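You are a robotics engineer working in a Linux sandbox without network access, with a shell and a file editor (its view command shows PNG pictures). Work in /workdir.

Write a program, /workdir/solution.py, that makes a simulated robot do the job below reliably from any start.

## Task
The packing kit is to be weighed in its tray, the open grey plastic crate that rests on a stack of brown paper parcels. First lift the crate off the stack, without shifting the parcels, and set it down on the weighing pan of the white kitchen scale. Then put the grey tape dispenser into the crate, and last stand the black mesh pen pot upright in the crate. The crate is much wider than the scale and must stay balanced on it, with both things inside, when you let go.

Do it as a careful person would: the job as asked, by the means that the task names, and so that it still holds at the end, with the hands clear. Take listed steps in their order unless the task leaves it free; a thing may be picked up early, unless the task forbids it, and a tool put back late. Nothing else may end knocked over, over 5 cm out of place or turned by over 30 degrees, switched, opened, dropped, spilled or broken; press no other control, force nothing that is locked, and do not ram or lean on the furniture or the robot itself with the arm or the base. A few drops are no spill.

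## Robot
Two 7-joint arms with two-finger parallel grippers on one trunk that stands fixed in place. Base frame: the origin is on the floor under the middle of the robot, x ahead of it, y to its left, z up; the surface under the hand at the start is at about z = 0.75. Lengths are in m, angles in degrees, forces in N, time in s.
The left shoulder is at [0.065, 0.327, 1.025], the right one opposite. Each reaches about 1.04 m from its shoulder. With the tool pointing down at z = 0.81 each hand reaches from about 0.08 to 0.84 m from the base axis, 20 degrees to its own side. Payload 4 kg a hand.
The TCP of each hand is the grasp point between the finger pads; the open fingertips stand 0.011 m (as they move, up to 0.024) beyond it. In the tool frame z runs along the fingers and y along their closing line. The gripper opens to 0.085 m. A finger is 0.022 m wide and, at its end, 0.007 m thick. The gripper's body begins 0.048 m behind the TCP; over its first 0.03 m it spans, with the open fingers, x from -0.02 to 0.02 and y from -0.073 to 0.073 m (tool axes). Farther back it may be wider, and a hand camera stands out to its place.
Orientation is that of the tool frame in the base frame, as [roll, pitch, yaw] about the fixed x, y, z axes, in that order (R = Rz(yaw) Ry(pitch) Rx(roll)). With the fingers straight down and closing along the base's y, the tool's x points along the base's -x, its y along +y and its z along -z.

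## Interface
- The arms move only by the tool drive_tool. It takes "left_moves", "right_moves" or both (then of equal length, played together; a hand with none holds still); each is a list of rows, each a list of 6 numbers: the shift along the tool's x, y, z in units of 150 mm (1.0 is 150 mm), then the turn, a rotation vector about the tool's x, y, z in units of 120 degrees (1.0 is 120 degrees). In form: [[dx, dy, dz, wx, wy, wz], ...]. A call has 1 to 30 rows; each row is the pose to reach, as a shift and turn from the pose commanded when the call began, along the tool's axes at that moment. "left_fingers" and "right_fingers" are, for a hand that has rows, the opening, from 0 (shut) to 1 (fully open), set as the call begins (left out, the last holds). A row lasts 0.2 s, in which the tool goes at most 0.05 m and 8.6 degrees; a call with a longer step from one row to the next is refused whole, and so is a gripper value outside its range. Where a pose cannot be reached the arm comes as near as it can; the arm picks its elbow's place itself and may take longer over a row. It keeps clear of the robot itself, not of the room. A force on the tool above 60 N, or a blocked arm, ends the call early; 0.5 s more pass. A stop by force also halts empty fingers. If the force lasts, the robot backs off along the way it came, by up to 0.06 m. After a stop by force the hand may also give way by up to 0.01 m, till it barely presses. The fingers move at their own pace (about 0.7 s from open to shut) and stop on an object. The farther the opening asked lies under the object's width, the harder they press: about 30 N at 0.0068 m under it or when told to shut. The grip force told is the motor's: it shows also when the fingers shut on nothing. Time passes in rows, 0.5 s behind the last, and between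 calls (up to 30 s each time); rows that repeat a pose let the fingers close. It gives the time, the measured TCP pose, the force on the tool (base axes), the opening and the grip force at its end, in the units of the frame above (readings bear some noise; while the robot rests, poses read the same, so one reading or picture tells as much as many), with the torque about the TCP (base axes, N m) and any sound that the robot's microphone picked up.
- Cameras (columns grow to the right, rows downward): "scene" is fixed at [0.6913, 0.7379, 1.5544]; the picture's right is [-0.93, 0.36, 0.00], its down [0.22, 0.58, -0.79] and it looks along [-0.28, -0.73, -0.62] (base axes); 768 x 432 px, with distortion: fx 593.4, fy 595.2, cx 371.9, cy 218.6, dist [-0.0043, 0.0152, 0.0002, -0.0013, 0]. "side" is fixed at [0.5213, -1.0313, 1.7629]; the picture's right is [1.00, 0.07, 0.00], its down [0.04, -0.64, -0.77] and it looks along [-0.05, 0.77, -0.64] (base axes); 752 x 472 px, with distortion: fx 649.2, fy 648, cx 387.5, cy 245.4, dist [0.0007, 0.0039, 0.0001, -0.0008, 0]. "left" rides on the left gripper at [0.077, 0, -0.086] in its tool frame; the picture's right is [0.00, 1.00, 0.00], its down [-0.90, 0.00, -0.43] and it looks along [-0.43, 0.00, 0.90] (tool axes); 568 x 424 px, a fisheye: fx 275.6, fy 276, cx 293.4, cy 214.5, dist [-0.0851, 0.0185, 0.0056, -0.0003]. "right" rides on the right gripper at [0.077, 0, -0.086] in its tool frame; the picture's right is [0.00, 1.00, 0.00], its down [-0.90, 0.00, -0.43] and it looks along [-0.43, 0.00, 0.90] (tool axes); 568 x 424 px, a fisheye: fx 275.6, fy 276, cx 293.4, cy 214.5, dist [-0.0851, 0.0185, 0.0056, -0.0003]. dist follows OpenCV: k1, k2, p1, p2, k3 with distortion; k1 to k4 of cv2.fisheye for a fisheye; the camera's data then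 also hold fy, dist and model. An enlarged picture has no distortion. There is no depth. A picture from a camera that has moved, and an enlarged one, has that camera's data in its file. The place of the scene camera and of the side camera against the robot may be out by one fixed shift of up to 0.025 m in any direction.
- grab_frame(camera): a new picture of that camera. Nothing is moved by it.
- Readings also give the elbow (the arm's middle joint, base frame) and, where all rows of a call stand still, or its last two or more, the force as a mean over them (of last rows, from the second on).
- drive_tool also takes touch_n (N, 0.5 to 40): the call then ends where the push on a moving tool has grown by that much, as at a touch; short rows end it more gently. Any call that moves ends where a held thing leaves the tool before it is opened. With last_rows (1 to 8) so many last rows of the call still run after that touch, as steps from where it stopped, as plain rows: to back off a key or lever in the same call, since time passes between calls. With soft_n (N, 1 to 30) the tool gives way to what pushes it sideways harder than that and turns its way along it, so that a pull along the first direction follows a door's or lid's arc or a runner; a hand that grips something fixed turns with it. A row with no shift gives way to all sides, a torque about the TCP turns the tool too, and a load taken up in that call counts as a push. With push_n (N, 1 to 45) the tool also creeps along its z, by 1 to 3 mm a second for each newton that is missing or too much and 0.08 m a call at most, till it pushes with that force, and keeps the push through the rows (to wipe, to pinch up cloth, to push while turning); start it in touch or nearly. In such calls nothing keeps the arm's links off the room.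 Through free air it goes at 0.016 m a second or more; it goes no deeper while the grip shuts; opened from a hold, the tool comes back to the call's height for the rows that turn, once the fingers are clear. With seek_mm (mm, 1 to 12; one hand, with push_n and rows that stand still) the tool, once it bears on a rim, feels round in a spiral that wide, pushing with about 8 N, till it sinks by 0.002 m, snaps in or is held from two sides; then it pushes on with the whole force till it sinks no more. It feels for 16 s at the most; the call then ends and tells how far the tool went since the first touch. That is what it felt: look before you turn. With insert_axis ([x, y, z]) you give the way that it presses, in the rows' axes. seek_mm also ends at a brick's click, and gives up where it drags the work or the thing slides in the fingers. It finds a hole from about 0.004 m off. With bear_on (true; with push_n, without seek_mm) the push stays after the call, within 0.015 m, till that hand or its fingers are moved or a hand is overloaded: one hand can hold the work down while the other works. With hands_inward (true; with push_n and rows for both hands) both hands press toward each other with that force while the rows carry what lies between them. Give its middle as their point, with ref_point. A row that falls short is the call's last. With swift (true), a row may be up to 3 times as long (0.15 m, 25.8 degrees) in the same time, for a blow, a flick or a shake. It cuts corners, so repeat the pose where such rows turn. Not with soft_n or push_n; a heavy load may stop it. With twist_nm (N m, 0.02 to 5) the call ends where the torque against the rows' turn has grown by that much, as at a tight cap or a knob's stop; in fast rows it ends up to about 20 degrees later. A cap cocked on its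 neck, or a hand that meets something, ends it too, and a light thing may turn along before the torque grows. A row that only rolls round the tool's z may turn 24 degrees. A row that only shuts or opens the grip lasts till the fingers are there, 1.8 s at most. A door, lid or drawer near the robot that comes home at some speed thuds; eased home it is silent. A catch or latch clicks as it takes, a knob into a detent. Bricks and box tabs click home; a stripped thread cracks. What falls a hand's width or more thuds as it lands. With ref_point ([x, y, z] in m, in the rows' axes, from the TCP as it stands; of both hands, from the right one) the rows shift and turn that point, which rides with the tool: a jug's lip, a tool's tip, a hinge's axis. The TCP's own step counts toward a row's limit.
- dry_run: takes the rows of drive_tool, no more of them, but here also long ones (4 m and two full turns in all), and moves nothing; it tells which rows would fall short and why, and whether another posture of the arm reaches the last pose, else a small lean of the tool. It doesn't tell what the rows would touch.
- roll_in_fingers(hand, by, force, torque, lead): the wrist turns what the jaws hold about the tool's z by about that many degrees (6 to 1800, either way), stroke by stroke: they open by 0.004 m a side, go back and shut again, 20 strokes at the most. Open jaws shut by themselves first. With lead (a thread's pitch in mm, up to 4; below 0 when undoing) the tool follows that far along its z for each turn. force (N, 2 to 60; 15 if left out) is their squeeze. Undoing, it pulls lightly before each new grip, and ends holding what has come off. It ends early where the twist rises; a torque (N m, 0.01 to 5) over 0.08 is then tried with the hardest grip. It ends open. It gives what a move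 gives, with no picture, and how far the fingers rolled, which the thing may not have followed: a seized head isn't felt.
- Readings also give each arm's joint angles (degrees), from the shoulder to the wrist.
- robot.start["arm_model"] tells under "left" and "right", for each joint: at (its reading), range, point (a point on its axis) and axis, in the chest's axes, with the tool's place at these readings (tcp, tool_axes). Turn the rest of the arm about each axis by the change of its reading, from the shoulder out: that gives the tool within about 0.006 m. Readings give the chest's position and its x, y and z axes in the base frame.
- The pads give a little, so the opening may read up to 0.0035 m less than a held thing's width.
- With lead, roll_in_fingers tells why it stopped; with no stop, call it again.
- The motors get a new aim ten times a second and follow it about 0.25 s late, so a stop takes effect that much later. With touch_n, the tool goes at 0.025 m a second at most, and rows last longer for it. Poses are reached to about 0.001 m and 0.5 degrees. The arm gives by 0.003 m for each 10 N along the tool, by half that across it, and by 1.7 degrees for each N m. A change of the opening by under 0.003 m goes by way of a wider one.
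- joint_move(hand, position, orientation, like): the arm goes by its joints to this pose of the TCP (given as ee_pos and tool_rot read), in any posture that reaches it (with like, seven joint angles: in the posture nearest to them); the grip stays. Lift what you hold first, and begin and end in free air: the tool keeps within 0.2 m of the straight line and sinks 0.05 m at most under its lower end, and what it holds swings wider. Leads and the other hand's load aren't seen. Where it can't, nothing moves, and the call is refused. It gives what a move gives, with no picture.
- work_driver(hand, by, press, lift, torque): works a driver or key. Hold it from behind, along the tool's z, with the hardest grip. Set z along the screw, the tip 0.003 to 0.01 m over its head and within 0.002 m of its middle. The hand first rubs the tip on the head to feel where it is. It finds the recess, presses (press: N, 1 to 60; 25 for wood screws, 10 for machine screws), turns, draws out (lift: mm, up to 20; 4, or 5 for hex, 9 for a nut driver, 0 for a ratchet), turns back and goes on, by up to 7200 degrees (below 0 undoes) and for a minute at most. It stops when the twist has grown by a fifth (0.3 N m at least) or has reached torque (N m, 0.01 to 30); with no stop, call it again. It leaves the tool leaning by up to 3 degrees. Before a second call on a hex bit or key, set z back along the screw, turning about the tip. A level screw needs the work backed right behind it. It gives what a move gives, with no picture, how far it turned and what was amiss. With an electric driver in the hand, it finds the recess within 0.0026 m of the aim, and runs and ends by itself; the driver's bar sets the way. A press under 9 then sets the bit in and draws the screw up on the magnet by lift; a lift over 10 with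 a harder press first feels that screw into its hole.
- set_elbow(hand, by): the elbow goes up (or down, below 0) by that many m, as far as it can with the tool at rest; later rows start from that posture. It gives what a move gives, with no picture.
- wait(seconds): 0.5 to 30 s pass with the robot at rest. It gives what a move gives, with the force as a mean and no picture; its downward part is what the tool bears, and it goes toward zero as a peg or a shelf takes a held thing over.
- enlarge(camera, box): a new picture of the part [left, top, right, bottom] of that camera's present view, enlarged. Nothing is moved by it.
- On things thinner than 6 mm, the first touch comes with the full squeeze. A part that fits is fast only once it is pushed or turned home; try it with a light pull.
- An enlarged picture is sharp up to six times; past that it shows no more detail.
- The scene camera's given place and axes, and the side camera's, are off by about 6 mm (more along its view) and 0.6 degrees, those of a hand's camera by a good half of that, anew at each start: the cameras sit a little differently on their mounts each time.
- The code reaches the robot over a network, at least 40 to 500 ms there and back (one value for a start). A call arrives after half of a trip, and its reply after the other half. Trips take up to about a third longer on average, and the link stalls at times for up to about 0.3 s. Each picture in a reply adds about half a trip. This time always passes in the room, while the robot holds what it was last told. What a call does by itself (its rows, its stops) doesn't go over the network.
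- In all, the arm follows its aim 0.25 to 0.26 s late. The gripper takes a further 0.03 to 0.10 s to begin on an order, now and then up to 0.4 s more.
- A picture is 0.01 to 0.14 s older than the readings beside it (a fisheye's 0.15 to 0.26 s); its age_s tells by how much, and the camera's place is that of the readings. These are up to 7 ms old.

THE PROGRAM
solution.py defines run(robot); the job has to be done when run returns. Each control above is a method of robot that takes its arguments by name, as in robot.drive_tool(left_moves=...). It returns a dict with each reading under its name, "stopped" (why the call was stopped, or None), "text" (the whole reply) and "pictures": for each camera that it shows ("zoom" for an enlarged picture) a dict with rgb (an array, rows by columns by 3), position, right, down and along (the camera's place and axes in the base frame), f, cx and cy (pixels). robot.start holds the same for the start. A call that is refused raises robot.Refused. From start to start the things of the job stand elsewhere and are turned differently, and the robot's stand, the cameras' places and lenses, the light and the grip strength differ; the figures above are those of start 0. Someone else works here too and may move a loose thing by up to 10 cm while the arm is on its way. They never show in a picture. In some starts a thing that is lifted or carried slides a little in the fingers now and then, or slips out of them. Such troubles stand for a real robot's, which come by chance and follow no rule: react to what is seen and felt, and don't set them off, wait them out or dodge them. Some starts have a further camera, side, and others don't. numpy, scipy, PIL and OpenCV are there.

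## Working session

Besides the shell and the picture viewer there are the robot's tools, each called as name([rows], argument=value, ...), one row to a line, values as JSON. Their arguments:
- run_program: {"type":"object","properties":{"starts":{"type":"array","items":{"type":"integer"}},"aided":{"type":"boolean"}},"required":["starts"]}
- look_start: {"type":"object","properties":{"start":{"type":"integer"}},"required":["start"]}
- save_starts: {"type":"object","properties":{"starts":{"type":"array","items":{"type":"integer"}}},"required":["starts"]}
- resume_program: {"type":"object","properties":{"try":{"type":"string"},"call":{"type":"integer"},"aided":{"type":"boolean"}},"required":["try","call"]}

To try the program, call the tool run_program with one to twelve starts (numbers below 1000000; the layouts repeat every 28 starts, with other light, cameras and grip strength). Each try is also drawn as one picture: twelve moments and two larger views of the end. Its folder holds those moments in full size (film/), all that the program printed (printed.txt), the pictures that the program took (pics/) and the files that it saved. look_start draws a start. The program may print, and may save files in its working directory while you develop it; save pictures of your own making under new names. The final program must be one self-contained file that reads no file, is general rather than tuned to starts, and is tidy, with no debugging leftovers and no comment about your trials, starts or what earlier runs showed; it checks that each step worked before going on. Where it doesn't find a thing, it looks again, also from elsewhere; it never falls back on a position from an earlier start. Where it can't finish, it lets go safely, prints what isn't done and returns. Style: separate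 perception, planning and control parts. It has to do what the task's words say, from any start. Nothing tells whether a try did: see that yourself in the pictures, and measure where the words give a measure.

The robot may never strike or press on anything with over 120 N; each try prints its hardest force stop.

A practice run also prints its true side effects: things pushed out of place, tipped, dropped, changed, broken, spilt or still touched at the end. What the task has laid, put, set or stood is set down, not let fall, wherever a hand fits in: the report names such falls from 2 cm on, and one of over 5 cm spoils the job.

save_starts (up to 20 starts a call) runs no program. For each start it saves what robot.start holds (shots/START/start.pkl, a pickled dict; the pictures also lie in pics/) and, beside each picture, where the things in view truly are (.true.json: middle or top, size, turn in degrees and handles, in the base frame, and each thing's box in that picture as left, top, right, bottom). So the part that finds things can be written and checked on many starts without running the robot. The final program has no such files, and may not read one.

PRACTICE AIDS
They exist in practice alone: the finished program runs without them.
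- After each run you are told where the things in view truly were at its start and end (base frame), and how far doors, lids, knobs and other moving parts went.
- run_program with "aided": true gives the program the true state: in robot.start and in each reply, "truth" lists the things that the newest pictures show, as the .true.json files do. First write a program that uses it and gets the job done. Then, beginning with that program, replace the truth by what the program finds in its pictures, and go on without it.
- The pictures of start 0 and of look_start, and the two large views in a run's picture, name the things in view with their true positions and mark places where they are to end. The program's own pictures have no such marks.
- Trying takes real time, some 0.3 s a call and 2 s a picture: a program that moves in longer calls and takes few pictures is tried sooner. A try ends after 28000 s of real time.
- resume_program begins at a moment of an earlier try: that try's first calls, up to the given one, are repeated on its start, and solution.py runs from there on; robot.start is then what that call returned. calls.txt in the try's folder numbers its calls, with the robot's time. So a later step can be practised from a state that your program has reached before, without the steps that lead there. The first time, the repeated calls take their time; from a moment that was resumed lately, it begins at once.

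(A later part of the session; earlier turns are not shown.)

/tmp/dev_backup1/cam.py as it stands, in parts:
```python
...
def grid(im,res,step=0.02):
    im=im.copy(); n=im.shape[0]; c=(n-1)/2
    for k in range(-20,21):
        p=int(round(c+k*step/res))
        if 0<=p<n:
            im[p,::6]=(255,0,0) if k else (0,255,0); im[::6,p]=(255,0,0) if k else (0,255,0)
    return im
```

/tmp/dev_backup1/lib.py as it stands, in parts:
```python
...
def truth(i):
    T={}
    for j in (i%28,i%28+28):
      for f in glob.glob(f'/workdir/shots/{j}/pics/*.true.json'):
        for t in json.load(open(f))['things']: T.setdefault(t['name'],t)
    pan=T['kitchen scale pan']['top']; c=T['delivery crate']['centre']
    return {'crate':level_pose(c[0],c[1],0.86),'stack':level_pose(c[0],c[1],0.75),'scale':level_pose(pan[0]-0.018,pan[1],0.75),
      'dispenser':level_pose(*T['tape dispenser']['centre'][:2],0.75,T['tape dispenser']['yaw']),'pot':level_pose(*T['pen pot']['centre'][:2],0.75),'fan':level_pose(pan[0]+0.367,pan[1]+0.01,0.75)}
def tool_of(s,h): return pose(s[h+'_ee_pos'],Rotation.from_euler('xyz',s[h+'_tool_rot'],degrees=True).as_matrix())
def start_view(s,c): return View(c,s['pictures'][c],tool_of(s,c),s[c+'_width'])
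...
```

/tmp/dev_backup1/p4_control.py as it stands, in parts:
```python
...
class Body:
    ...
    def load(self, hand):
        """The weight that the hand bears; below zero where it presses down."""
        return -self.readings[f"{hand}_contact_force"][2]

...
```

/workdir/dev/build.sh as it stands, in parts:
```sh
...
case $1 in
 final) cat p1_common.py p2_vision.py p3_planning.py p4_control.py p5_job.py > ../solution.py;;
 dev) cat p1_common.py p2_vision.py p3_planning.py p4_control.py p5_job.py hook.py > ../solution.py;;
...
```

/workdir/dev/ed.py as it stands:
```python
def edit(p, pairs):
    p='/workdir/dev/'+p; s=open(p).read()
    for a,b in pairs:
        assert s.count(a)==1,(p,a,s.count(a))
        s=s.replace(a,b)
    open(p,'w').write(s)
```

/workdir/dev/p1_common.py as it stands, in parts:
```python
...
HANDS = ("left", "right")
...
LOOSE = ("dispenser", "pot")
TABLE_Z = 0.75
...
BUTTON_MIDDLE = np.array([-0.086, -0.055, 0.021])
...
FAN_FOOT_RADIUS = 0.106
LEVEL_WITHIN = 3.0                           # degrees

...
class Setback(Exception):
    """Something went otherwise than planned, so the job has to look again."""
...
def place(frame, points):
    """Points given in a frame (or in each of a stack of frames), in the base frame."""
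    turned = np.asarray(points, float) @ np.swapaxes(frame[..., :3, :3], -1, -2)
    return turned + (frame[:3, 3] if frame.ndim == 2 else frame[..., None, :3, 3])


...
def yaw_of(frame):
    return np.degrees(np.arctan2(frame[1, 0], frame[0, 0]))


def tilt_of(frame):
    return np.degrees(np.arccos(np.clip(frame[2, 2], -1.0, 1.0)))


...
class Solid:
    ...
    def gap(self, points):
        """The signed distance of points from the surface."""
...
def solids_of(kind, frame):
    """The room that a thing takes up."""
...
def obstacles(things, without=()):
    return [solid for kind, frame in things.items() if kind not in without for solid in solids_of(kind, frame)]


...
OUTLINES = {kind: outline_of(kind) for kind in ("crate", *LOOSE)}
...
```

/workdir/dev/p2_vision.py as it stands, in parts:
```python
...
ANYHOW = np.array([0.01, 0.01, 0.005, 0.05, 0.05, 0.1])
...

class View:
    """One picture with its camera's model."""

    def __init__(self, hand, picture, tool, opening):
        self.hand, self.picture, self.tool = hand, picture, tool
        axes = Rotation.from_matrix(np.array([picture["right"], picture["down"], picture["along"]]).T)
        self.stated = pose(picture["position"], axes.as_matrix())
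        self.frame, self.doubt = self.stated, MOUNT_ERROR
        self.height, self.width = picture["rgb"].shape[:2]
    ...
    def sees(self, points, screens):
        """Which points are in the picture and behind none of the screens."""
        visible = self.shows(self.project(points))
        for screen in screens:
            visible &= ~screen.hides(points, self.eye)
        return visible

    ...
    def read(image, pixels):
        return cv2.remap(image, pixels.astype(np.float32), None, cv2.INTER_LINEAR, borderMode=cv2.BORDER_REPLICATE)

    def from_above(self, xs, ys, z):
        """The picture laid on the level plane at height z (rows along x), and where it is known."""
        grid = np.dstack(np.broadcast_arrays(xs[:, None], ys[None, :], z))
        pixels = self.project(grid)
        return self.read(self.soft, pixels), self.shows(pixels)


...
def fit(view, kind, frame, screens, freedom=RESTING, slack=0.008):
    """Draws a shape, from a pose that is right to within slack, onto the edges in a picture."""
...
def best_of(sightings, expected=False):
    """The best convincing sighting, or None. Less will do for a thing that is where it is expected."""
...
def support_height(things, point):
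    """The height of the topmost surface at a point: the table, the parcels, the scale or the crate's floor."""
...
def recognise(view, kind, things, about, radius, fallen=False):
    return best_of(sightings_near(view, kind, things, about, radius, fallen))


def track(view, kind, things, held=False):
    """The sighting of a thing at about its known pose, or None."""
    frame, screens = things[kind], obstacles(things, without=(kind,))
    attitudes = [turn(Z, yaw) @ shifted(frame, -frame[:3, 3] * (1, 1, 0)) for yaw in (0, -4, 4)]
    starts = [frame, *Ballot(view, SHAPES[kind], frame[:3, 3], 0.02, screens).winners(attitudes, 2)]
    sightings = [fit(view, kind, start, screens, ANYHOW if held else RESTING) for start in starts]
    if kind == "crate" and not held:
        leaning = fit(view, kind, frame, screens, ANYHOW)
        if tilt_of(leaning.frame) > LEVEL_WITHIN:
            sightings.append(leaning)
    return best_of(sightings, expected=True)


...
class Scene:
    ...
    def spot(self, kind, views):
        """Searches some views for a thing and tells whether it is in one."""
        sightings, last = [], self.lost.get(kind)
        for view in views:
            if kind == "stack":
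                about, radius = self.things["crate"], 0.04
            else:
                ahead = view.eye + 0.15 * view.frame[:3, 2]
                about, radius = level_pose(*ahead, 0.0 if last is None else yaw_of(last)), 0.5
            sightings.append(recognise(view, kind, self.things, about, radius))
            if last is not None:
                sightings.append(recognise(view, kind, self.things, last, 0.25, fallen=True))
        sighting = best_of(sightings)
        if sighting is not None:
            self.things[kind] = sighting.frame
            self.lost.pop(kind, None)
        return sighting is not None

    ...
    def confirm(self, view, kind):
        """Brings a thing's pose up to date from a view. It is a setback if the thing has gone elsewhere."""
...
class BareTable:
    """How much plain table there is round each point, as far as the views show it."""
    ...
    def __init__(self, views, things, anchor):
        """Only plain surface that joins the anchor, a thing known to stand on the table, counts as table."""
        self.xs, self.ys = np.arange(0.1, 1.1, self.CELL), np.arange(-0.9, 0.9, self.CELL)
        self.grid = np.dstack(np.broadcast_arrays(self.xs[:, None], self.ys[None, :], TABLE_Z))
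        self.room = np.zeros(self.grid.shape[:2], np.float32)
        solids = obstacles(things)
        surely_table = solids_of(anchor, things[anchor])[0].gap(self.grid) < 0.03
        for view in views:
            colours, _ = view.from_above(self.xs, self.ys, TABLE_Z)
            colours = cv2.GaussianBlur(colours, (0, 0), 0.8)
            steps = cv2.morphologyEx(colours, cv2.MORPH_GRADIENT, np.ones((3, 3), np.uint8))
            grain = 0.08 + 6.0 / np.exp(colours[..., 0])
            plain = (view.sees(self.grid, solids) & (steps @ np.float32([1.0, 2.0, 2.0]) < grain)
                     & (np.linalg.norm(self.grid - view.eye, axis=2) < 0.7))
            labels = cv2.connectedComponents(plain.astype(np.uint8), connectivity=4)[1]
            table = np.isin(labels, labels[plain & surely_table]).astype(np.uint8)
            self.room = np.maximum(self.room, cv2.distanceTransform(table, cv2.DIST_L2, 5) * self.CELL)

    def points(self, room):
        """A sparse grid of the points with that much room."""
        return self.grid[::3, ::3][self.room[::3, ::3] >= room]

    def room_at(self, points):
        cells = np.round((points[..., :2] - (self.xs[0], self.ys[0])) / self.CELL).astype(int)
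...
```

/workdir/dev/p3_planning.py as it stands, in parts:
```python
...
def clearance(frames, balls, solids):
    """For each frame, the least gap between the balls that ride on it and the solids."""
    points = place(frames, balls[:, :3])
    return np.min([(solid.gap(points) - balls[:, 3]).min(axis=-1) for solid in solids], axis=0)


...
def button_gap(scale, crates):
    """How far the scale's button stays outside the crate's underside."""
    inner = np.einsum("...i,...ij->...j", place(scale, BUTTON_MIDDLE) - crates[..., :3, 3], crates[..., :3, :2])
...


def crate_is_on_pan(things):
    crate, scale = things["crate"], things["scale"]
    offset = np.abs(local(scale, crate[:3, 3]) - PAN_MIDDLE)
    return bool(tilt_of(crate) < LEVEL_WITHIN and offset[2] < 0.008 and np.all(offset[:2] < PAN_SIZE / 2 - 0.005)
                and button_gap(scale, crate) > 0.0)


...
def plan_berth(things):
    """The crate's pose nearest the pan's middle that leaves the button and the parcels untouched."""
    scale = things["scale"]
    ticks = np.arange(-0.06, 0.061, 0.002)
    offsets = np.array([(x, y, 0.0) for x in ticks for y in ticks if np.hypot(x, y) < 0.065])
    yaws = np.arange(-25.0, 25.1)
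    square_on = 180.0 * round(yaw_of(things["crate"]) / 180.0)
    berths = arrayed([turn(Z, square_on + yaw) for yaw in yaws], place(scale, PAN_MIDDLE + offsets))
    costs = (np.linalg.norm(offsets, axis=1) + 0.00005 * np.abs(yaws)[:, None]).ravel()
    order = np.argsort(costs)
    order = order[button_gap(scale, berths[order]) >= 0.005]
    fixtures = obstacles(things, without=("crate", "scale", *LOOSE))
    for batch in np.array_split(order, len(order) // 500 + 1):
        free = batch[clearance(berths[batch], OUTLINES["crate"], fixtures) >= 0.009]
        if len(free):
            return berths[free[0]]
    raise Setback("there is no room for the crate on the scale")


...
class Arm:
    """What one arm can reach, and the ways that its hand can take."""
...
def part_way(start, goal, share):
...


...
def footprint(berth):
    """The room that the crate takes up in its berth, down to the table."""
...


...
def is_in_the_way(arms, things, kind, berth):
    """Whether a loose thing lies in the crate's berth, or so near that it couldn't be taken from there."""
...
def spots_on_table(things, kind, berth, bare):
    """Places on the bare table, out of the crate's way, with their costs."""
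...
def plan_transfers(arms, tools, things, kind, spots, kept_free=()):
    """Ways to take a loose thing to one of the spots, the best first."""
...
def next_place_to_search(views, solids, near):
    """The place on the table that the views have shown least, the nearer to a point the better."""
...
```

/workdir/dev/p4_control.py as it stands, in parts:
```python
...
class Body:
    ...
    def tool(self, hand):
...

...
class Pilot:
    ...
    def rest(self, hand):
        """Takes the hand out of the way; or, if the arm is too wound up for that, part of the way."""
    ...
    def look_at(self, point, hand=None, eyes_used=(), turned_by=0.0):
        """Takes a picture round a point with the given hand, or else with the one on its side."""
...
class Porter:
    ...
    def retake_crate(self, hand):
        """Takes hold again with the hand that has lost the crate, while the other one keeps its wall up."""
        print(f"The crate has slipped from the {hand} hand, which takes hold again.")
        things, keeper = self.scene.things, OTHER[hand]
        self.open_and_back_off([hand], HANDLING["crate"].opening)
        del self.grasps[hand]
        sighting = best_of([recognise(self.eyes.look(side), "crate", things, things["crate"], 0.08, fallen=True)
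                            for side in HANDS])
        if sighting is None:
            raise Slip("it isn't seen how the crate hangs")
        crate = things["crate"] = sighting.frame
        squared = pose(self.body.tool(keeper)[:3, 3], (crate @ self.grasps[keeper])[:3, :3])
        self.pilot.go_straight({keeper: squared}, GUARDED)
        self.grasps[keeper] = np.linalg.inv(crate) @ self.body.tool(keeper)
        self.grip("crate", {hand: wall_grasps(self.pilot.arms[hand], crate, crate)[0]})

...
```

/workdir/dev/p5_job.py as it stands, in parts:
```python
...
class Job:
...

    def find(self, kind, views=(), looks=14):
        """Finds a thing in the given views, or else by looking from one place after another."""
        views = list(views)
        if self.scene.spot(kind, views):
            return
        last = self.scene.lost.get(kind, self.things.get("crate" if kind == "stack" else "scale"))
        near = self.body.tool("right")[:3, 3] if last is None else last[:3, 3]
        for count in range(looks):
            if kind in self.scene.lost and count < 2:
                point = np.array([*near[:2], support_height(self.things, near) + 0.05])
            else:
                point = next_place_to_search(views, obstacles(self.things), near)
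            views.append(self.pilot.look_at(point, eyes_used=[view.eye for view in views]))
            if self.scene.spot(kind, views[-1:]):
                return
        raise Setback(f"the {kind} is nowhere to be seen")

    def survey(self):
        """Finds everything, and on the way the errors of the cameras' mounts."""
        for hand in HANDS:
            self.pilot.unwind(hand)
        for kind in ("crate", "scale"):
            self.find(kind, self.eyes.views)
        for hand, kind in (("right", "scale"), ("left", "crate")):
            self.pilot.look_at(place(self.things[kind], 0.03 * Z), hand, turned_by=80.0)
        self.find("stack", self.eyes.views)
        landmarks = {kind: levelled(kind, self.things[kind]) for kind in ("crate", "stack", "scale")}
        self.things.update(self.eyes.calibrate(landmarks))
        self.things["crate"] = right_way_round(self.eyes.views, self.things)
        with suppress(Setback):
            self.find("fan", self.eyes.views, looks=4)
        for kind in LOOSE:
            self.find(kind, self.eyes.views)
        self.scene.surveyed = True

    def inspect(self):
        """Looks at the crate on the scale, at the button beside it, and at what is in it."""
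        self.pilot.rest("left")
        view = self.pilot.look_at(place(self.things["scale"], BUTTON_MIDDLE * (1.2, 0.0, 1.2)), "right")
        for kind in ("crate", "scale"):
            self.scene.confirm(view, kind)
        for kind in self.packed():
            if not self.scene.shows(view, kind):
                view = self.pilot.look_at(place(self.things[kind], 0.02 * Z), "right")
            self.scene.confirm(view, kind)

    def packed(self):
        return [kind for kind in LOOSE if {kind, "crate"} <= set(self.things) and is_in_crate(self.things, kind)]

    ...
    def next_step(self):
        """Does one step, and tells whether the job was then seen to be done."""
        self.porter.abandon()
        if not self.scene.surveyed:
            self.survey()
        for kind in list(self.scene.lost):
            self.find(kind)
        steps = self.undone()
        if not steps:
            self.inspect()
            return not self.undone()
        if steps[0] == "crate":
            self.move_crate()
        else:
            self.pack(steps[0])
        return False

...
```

View /workdir/dev/s1.png

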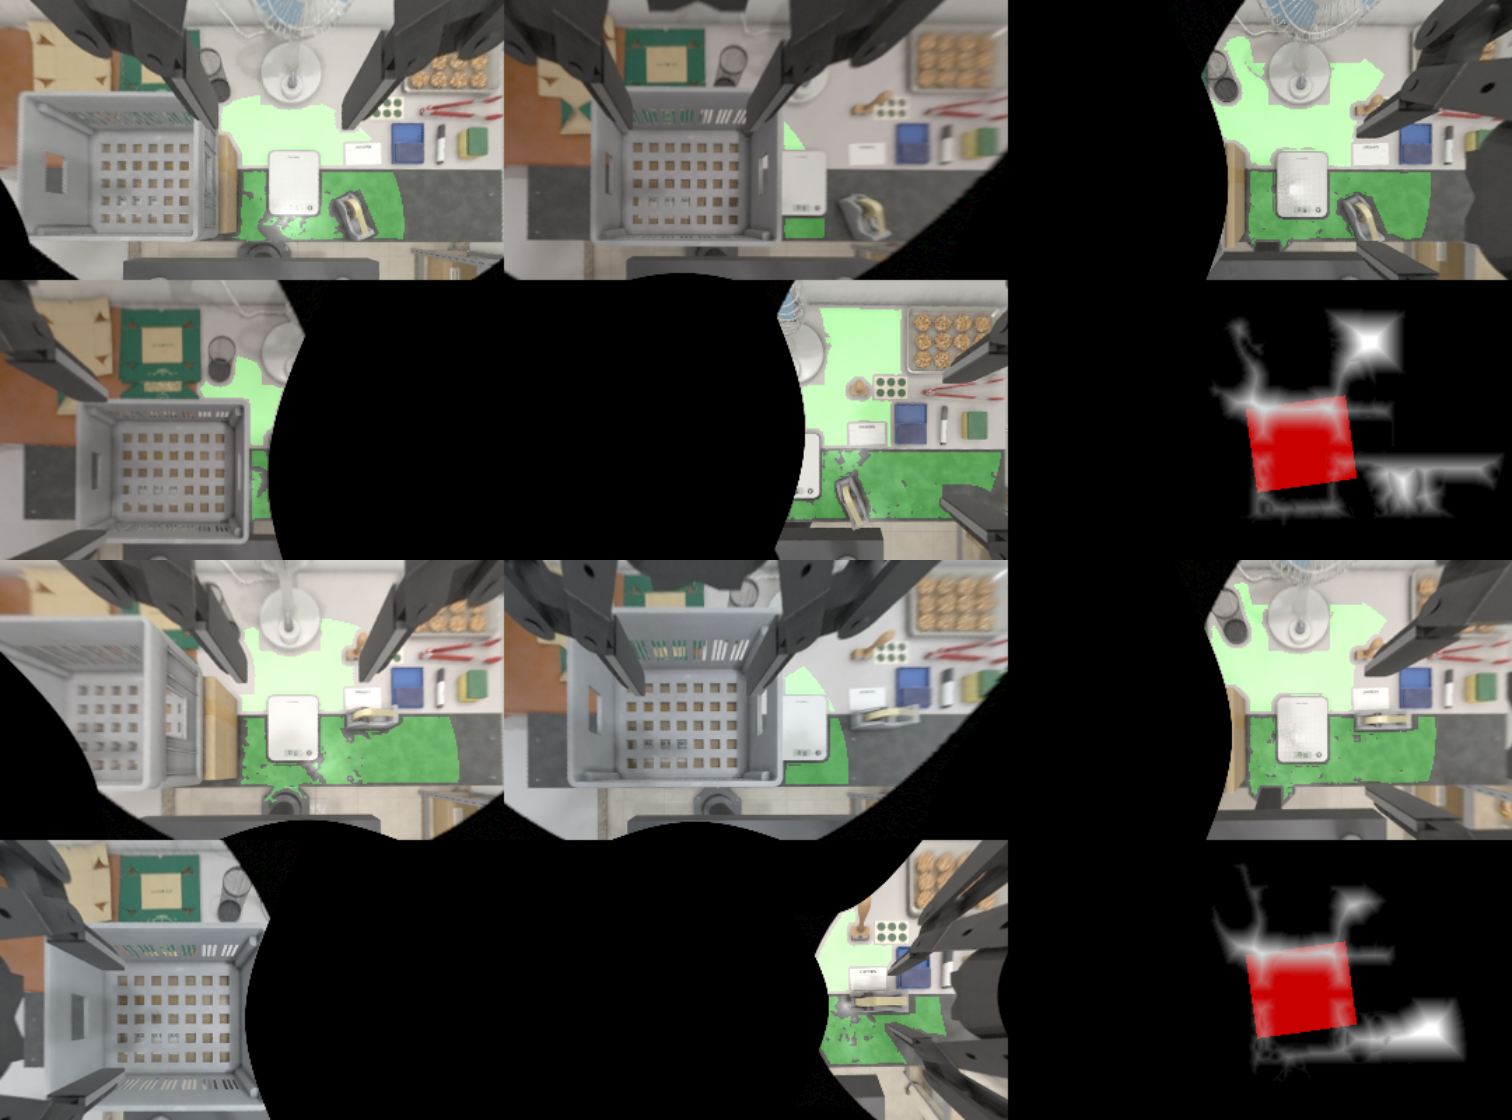

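```bash
cd /workdir; python3 - <<'E'
exec(open('/workdir/dev/ed.py').read())
s=open('/workdir/dev/p2_vision.py').read()
a=s.index('        self.room = np.zeros(self.grid.shape[:2], np.float32)'); b=s.index('    def points(self, room):')
s=s[:a]+'''        self.room = np.zeros(self.grid.shape[:2], np.float32)
        surely_table = solids_of(anchor, things[anchor])[0].gap(self.grid) < 0.03
        for view in views:
            plain = self._plain(view, obstacles(things))
            labels = cv2.connectedComponents(plain.astype(np.uint8), connectivity=4)[1]
            table = np.isin(labels, labels[plain & surely_table]).astype(np.uint8)
            self.room = np.maximum(self.room, cv2.distanceTransform(table, cv2.DIST_L2, 5) * self.CELL)

    def _plain(self, view, screens):
        """The cells in which a view shows no edge, but for specks. Dark ground is allowed more grain."""
        colours = cv2.GaussianBlur(view.from_above(self.xs, self.ys, TABLE_Z)[0], (0, 0), 0.8)
        steps = cv2.morphologyEx(colours, cv2.MORPH_GRADIENT, np.ones((3, 3), np.uint8)) @ np.float32([1.0, 2.0, 2.0])
        edges = steps > 0.08 + 6.0 / np.exp(colours[..., 0])
        _, labels, sizes, _ = cv2.connectedComponentsWithStats(edges.astype(np.uint8))
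        edges &= sizes[labels, cv2.CC_STAT_AREA] > 20
        plain = ~edges & view.sees(self.grid, screens) & (np.linalg.norm(self.grid - view.eye, axis=2) < 0.7)
        return cv2.morphologyEx(plain.astype(np.uint8), cv2.MORPH_OPEN, np.ones((4, 4), np.uint8)) > 0

'''+s[b:]
s=s.replace("np.ones((4, 4), np.uint8)) > 0","np.ones((5, 5), np.uint8)) > 0")
open('/workdir/dev/p2_vision.py','w').write(s)
edit('p2_vision.py',[
("""    if kind == "crate" and not held:
        leaning = fit(view, kind, frame, screens, ANYHOW)
        if tilt_of(leaning.frame) > LEVEL_WITHIN:
            sightings.append(leaning)
    return best_of(sightings, expected=True)
""","""    if kind == "crate" and not held:
        leaning = fit(view, kind, fit(view, kind, frame, screens, ANYHOW).frame, screens, ANYHOW)
        if tilt_of(leaning.frame) > LEVEL_WITHIN and leaning.merit > 1.2 * max(each.merit for each in sightings):
            sightings.append(leaning)
    return best_of(sightings, expected=True)
"""),
("""            sightings.append(recognise(view, kind, self.things, about, radius))
            if last is not None:
                sightings.append(recognise(view, kind, self.things, last, 0.25, fallen=True))
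""","""            sightings.append(recognise(view, kind, self.things, about, radius))
            if last is not None and (kind in self.dropped or sightings[-1] is None):
                sightings.append(recognise(view, kind, self.things, last, FALLS_WITHIN[kind], fallen=True))
"""),
("""class View:""","""# How far from where it was last known a thing that has fallen is looked for.
FALLS_WITHIN = {"crate": 0.08, "scale": 0.08, "dispenser": 0.25, "pot": 0.35}


class View:"""),
])
edit('p1_common.py',[("LEVEL_WITHIN = 3.0 ","LEVEL_WITHIN = 4.0 ")])
edit('p3_planning.py',[("and button_gap(scale, crate) > 0.0)","and button_gap(scale, crate) > -0.003)"),
("berths[order]) >= 0.005]","berths[order]) >= 0.006]")])
edit('p4_control.py',[('things["crate"], 0.08, fallen=True)\n                            for side in HANDS])','things["crate"], FALLS_WITHIN["crate"],\n                                      fallen=True) for side in HANDS])')])
s=open('/workdir/dev/p5_job.py').read()
a=s.index('    def find(self'); b=s.index('    def survey(self')
s=s[:a]+'''    def find(self, kind, views=(), likely=None, looks=14):
        """Finds a thing in the given views, else by looking at its likely place, else at one place after another."""
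        views = list(views)
        if self.scene.spot(kind, views):
            return
        near = self.things.get("scale", self.body.tool("right"))[:3, 3] if likely is None else likely
        for count in range(looks):
            if likely is not None and count < 2:
                point = np.array([*near[:2], support_height(self.things, near) + 0.05])
            else:
                point = next_place_to_search(views, obstacles(self.things), near)
            views.append(self.pilot.look_at(point, eyes_used=[view.eye for view in views]))
            if self.scene.spot(kind, views[-1:]):
                return
        raise Setback(f"the {kind} is nowhere to be seen")

'''+s[b:]
a=s.index('    def inspect(self'); b=s.index('    def packed(self')
s=s[:a]+'''    def inspect(self):
        """Looks at the scale's front, which the crate leaves free, and then into the crate from above."""
        self.pilot.rest("left")
        front = place(self.things["scale"], BUTTON_MIDDLE * (1.2, 0.0, 1.2))
        self.scene.confirm(self.pilot.look_at(front, "right"), "scale")
        view = self.pilot.look_at(place(self.things["crate"], 0.02 * Z), "right")
        for kind in ("crate", *self.packed()):
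            self.scene.confirm(view, kind)

'''+s[b:]
open('/workdir/dev/p5_job.py','w').write(s)
edit('p5_job.py',[
('self.find("stack", self.eyes.views)','self.find("stack", self.eyes.views, likely=part_way(self.things["crate"], self.things["scale"], 0.65)[:3, 3])'),
("""        for kind in list(self.scene.lost):
            self.find(kind)
""","""        for kind, last in list(self.scene.lost.items()):
            self.find(kind, likely=last[:3, 3])
"""),
])
E
cat > dev/t_aside.py <<'E'
exec(open('/workdir/dev/lib.py').read())
ims=[]
for i in range(28):
    s=pickle.load(open(f'/workdir/shots/{i}/start.pkl','rb')); T=truth(i); berth=plan_berth(T); arms=[Arm(h,s) for h in HANDS]
    for kind in LOOSE:
        if not is_in_the_way(arms,T,kind,berth): continue
        V=[start_view(s,h) for h in HANDS]; b=BareTable(V,T,'pot' if kind=='pot' else 'scale')
        fr,co=spots_on_table(T,kind,berth,b); P=plan_transfers(arms,{h:tool_of(s,h) for h in HANDS},T,kind,(fr,co),[footprint(berth)])
        print(i,kind,np.round(T[kind][:2,3],2),'gap',round(float(clearance(T[kind],OUTLINES[kind],[footprint(berth)])),3),'berth',np.round(berth[:2,3],3),yaw_of(berth).round(),len(fr),len(P),P and (P[0].arm.hand,np.round(P[0].spot[:2,3],2)))
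E
python3 dev/t_aside.py; python3 dev/t_start.py crate,scale,stack 23 11 37 | cut -c1-200
```

```text
0 dispenser [ 0.32 -0.35] gap -0.008 berth [ 0.512 -0.15 ] 10.0 8 2 ('right', array([ 0.37, -0.48]))
1 pot [0.69 0.04] gap -0.039 berth [ 0.562 -0.1  ] 10.0 0 0 []
2 pot [0.65 0.15] gap 0.015 berth [ 0.512 -0.1  ] 10.0 0 0 []
4 pot [0.67 0.06] gap -0.052 berth [ 0.562 -0.1  ] 10.0 0 0 []
7 pot [0.77 0.07] gap 0.004 berth [ 0.612 -0.15 ] 10.0 0 0 []
9 pot [0.68 0.05] gap -0.042 berth [ 0.562 -0.1  ] 10.0 0 0 []
11 pot [0.67 0.03] gap -0.04 berth [ 0.562 -0.15 ] 10.0 0 0 []
15 pot [0.7 0.1] gap -0.016 berth [ 0.562 -0.1  ] 10.0 0 0 []
16 dispenser [ 0.49 -0.41] gap -0.015 berth [ 0.562 -0.15 ] 10.0 344 2 ('right', array([ 0.37, -0.48]))
16 pot [ 0.7  -0.15] gap -0.054 berth [ 0.562 -0.15 ] 10.0 0 0 []
18 pot [0.62 0.18] gap -0.009 berth [ 0.512 -0.05 ] 10.0 0 0 []
20 pot [ 0.65 -0.11] gap -0.051 berth [ 0.512 -0.1  ] 10.0 48 7 ('right', array([ 0.84, -0.3 ]))
22 dispenser [ 0.52 -0.41] gap -0.01 berth [ 0.562 -0.15 ] 10.0 886 2 ('right', array([ 0.39, -0.49]))
24 dispenser [ 0.34 -0.34] gap -0.007 berth [ 0.512 -0.1  ] 10.0 370 2 ('right', array([ 0.37, -0.49]))
24 pot [0.61 0.15] gap 0.012 berth [ 0.512 -0.1  ] 10.0 0 0 []
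25 dispenser [ 0.39 -0.37] gap 0.013 berth [ 0.562 -0.1  ] 10.0 22 2 ('right', array([ 0.4 , -0.57]))
25 pot [0.68 0.12] gap -0.014 berth [ 0.562 -0.1  ] 10.0 0 0 []
23 cra 2,-1,0 0.94/0.48 (0.76)|sca -7,-2,0 0.99/0.99 (0.49)|sta NONE (0.00)
11 cra -1,-3,-0 0.93/0.50 (0.78)|sca -4,-1,-0 0.99/0.99 (0.45)|sta -9,-2,-0 0.72/0.09 (0.00)
37 cra 3,-2,-0 0.94/0.50 (0.77)|sca -2,-2,0 0.99/0.99 (0.49)|sta NONE (0.00)
```

```bash
cd /workdir; ls; ls dev; wc -l dev/p*.py; cat dev/build.sh; cat dev/p1_common.py
```

```text
dev
pics
runs
shots
solution.py
start0
build.sh
calls.py
cam.py
ed.py
exp1.py
hook.py
lib.py
p1_common.py
p2_vision.py
p3_planning.py
p4_control.py
p5_job.py
rec.py
s1.png
s2.png
sheet.py
summ.py
t_a.py
t_aside.py
t_b.py
t_bare.py
t_c.py
t_crate.py
t_d.py
t_dims.py
t_disp.py
t_dist.py
t_e.py
t_fan.py
t_mask.py
t_pot.py
t_rec.py
t_start.py
t_survey.py
xlib.py
  222 dev/p1_common.py
  648 dev/p2_vision.py
  338 dev/p3_planning.py
  349 dev/p4_control.py
  190 dev/p5_job.py
 1747 total
#!/bin/bash
# usage: build.sh final|dev|<exp file>
cd /workdir/dev
case $1 in
 final) cat p1_common.py p2_vision.py p3_planning.py p4_control.py p5_job.py > ../solution.py;;
 dev) cat p1_common.py p2_vision.py p3_planning.py p4_control.py p5_job.py hook.py > ../solution.py;;
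 *) cat p1_common.py p4_control.py $1 hook.py > ../solution.py;;
esac
python3 -c "import ast;ast.parse(open('/workdir/solution.py').read())" && wc -l ../solution.py
"""Weigh the packing kit: crate onto the scale, then dispenser and pen pot into the crate.

Parts: dimensions and geometry, perception, planning, control, and the job itself.
A pose is a 4 x 4 matrix in the base frame. A thing's own frame has its origin in the
middle of its underside, z up.
"""
from collections import deque
from contextlib import suppress
from dataclasses import dataclass
from functools import lru_cache

import cv2
import numpy as np
from scipy.spatial.transform import Rotation

# ======================================================================================
# Dimensions (m) and geometry
# ======================================================================================

HANDS = ("left", "right")
OTHER = {"left": "right", "right": "left"}
LOOSE = ("dispenser", "pot")
TABLE_Z = 0.75
FULL_OPENING = 0.085
CAMERA_PLACE = np.array([0.077, 0.0, -0.086])   # in the tool frame

CRATE_SIZE = np.array([0.30, 0.36, 0.12])    # the handles are in the walls at +y and -y
CRATE_WALL = 0.010
CRATE_FLOOR = 0.012
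HOLES_OFFSET = -0.003                        # of the grid of holes in its floor, along x
STACK_SIZE = np.array([0.28, 0.40, 0.11])
SCALE_SIZE = np.array([0.22, 0.17, 0.018])   # the display and the button are at -x
PAN_MIDDLE = np.array([0.018, 0.0, 0.018])
PAN_SIZE = np.array([0.14, 0.146])
BUTTON_MIDDLE = np.array([-0.086, -0.055, 0.021])
BUTTON_RADIUS = 0.009
DISPENSER_SIZE = np.array([0.15, 0.058, 0.072])   # the roll is at +x
POT_RADIUS = 0.04
POT_HEIGHT = 0.098
FAN_FOOT_RADIUS = 0.106
LEVEL_WITHIN = 4.0                           # degrees

X, Y, Z = np.eye(3)


class Setback(Exception):
    """Something went otherwise than planned, so the job has to look again."""


def pose(position=(0.0, 0.0, 0.0), rotation=None):
    result = np.eye(4)
    result[:3, 3] = position
    if rotation is not None:
        result[:3, :3] = rotation
    return result


def turn(axis, degrees):
    """The pose that turns about an axis through the origin."""
    return pose(rotation=Rotation.from_rotvec(np.radians(degrees) * np.asarray(axis)).as_matrix())


def level_pose(x, y, z, yaw=0.0):
    return pose((x, y, z)) @ turn(Z, yaw)


def shifted(frame, offset):
    return pose(offset) @ frame


def over(frame, height):
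    return shifted(frame, (height - frame[2, 3]) * Z)


def nudged(frame, change):
    """The frame shifted and turned about its own origin by a 6-vector in base axes (m, rad)."""
    return pose(frame[:3, 3] + change[:3], Rotation.from_rotvec(change[3:]).as_matrix() @ frame[:3, :3])


def place(frame, points):
    """Points given in a frame (or in each of a stack of frames), in the base frame."""
    turned = np.asarray(points, float) @ np.swapaxes(frame[..., :3, :3], -1, -2)
    return turned + (frame[:3, 3] if frame.ndim == 2 else frame[..., None, :3, 3])


def local(frame, points):
    return (np.asarray(points, float) - frame[:3, 3]) @ frame[:3, :3]


def yaw_of(frame):
    return np.degrees(np.arctan2(frame[1, 0], frame[0, 0]))


def tilt_of(frame):
    return np.degrees(np.arccos(np.clip(frame[2, 2], -1.0, 1.0)))


def distance(a, b):
    return float(np.linalg.norm(a[:3, 3] - b[:3, 3]))


def angle_between(a, b):
    return float(np.degrees(Rotation.from_matrix(a[:3, :3].T @ b[:3, :3]).magnitude()))


def wrap(degrees):
    return (degrees + 180.0) % 360.0 - 180.0


def unit(vectors):
    vectors = np.asarray(vectors, float)
    return vectors / (np.linalg.norm(vectors, axis=-1, keepdims=True) + 1e-12)


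@dataclass
class Solid:
    """A box, or a cylinder along its own z, given by its middle's pose and its half sizes."""
    frame: np.ndarray
    half: np.ndarray
    round: bool = False

    def gap(self, points):
        """The signed distance of points from the surface."""
        inner = np.abs(local(self.frame, points))
        if self.round:
            beyond = np.stack([np.hypot(inner[..., 0], inner[..., 1]) - self.half[0],
                               inner[..., 2] - self.half[2]], axis=-1)
        else:
            beyond = inner - self.half
        return np.linalg.norm(np.maximum(beyond, 0.0), axis=-1) + np.minimum(beyond.max(axis=-1), 0.0)

    def hides(self, points, eye):
        """Whether the bounding box lies between the eye and each point."""
        start = local(self.frame, eye)
        ray = local(self.frame, points) - start
        ray = np.where(np.abs(ray) < 1e-9, 1e-9, ray)
        first, second = (-self.half - start) / ray, (self.half - start) / ray
        enter, leave = np.minimum(first, second).max(axis=-1), np.maximum(first, second).min(axis=-1)
        return (enter < leave) & (leave > 0.0) & (enter < 1.0 - 0.004 / np.linalg.norm(ray, axis=-1))


def block(frame, size, offset=(0.0, 0.0, 0.0), round=False):
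    """A solid whose underside's middle lies at an offset in the frame."""
    half = np.asarray(size, float) / 2
    return Solid(frame @ pose(np.asarray(offset) + half[2] * Z), half, round)


def solids_of(kind, frame):
    """The room that a thing takes up."""
    if kind == "crate":
        depth, length, height = CRATE_SIZE
        return ([block(frame, (depth, length, CRATE_FLOOR))]
                + [block(frame, (CRATE_WALL, length, height), side * (depth - CRATE_WALL) / 2 * X) for side in (-1, 1)]
                + [block(frame, (depth, CRATE_WALL, height), side * (length - CRATE_WALL) / 2 * Y) for side in (-1, 1)])
    if kind == "pot":
        return [block(frame, (2 * POT_RADIUS, 2 * POT_RADIUS, POT_HEIGHT), round=True)]
    if kind == "fan":
        head = frame @ pose((0.0, 0.0, 0.265)) @ turn(Y, 90)
        return [block(frame, (2 * FAN_FOOT_RADIUS, 2 * FAN_FOOT_RADIUS, 0.02), round=True),
                block(frame, (0.16, 0.07, 0.06)),
                block(frame, (0.07, 0.07, 0.25), round=True),
                block(head, (0.27, 0.27, 0.10), -0.08 * Z, round=True),
                block(head, (0.12, 0.12, 0.12), round=True)]
    return [block(frame, {"stack": STACK_SIZE, "scale": SCALE_SIZE, "dispenser": DISPENSER_SIZE}[kind])]


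def obstacles(things, without=()):
    return [solid for kind, frame in things.items() if kind not in without for solid in solids_of(kind, frame)]


def outline_of(kind):
    """Points round a thing in its own frame, as balls (x, y, z, radius) of no size."""
    if kind == "pot":
        angles = np.radians(np.arange(0, 360, 22.5))
        ring, heights = POT_RADIUS * np.stack([np.cos(angles), np.sin(angles)], axis=1), (0.0, POT_HEIGHT)
    else:
        size, count = (CRATE_SIZE, 40) if kind == "crate" else (DISPENSER_SIZE, 6)
        corners = np.array([(1, 1), (-1, 1), (-1, -1), (1, -1)]) * size[:2] / 2
        ring = np.linspace(corners, np.roll(corners, -1, axis=0), count, endpoint=False).reshape(-1, 2)
        heights = (0.0, size[2])
    return np.array([(x, y, z, 0.0) for x, y in ring for z in heights])


OUTLINES = {kind: outline_of(kind) for kind in ("crate", *LOOSE)}


def postures(kind):
    """The ways in which a thing can rest on the plane z = 0: upright first, then on its sides."""
    if kind == "pot":
        return [np.eye(4), pose((-POT_HEIGHT / 2, 0.0, POT_RADIUS)) @ turn(Y, 90)]
    if kind == "dispenser":
        return [np.eye(4)] + [pose((0.0, 0.0, DISPENSER_SIZE[1] / 2)) @ turn(X, roll) @ pose(-DISPENSER_SIZE * Z / 2)
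                              for roll in (90, -90)]
    return [np.eye(4)]


def displacement(kind, before, after):
    """How far the farthest part of a thing has gone; the pot's turning about its own axis doesn't count."""
    points = [(0.0, 0.0, 0.0), POT_HEIGHT * Z] if kind == "pot" else [(0.07, 0.0, 0.0), (-0.07, 0.0, 0.05)]
    return float(np.linalg.norm(place(before, points) - place(after, points), axis=1).max())


def hand_solid(tool):
    """The room that a whole hand takes up."""
    return block(tool, (0.2, 0.2, 0.4), (0.01, 0.0, -0.375), round=True)


def hand_balls(opening):
    """Balls (x, y, z, radius) in the tool frame that cover a hand, its camera and its wrist."""
    tip = 0.024 - 0.013 * (opening / FULL_OPENING) ** 2
    balls = [(0.080, 0.0, -0.095, 0.026), (0.050, 0.0, -0.125, 0.025), (0.060, 0.0, -0.185, 0.035),
             (-0.045, 0.0, -0.140, 0.025), (0.0, 0.0, -0.080, 0.030)]
    balls += [(0.0, 0.0, z, 0.047) for z in (-0.12, -0.17, -0.22, -0.27, -0.32)]
    for side in (-1, 1):
        pad = side * (opening / 2 + 0.004)
        balls += [(x, pad, tip - back, 0.004) for x in (-0.007, 0.007) for back in (0.004, 0.019, 0.034)]
        balls += [(0.0, pad + side * 0.008, tip - 0.040, 0.012),
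                  (0.0, side * (0.020 + 0.38 * opening), tip - 0.062, 0.019),
                  (0.0, side * (0.042 + 0.12 * opening), -0.075, 0.021)]
    return np.array(balls)
```

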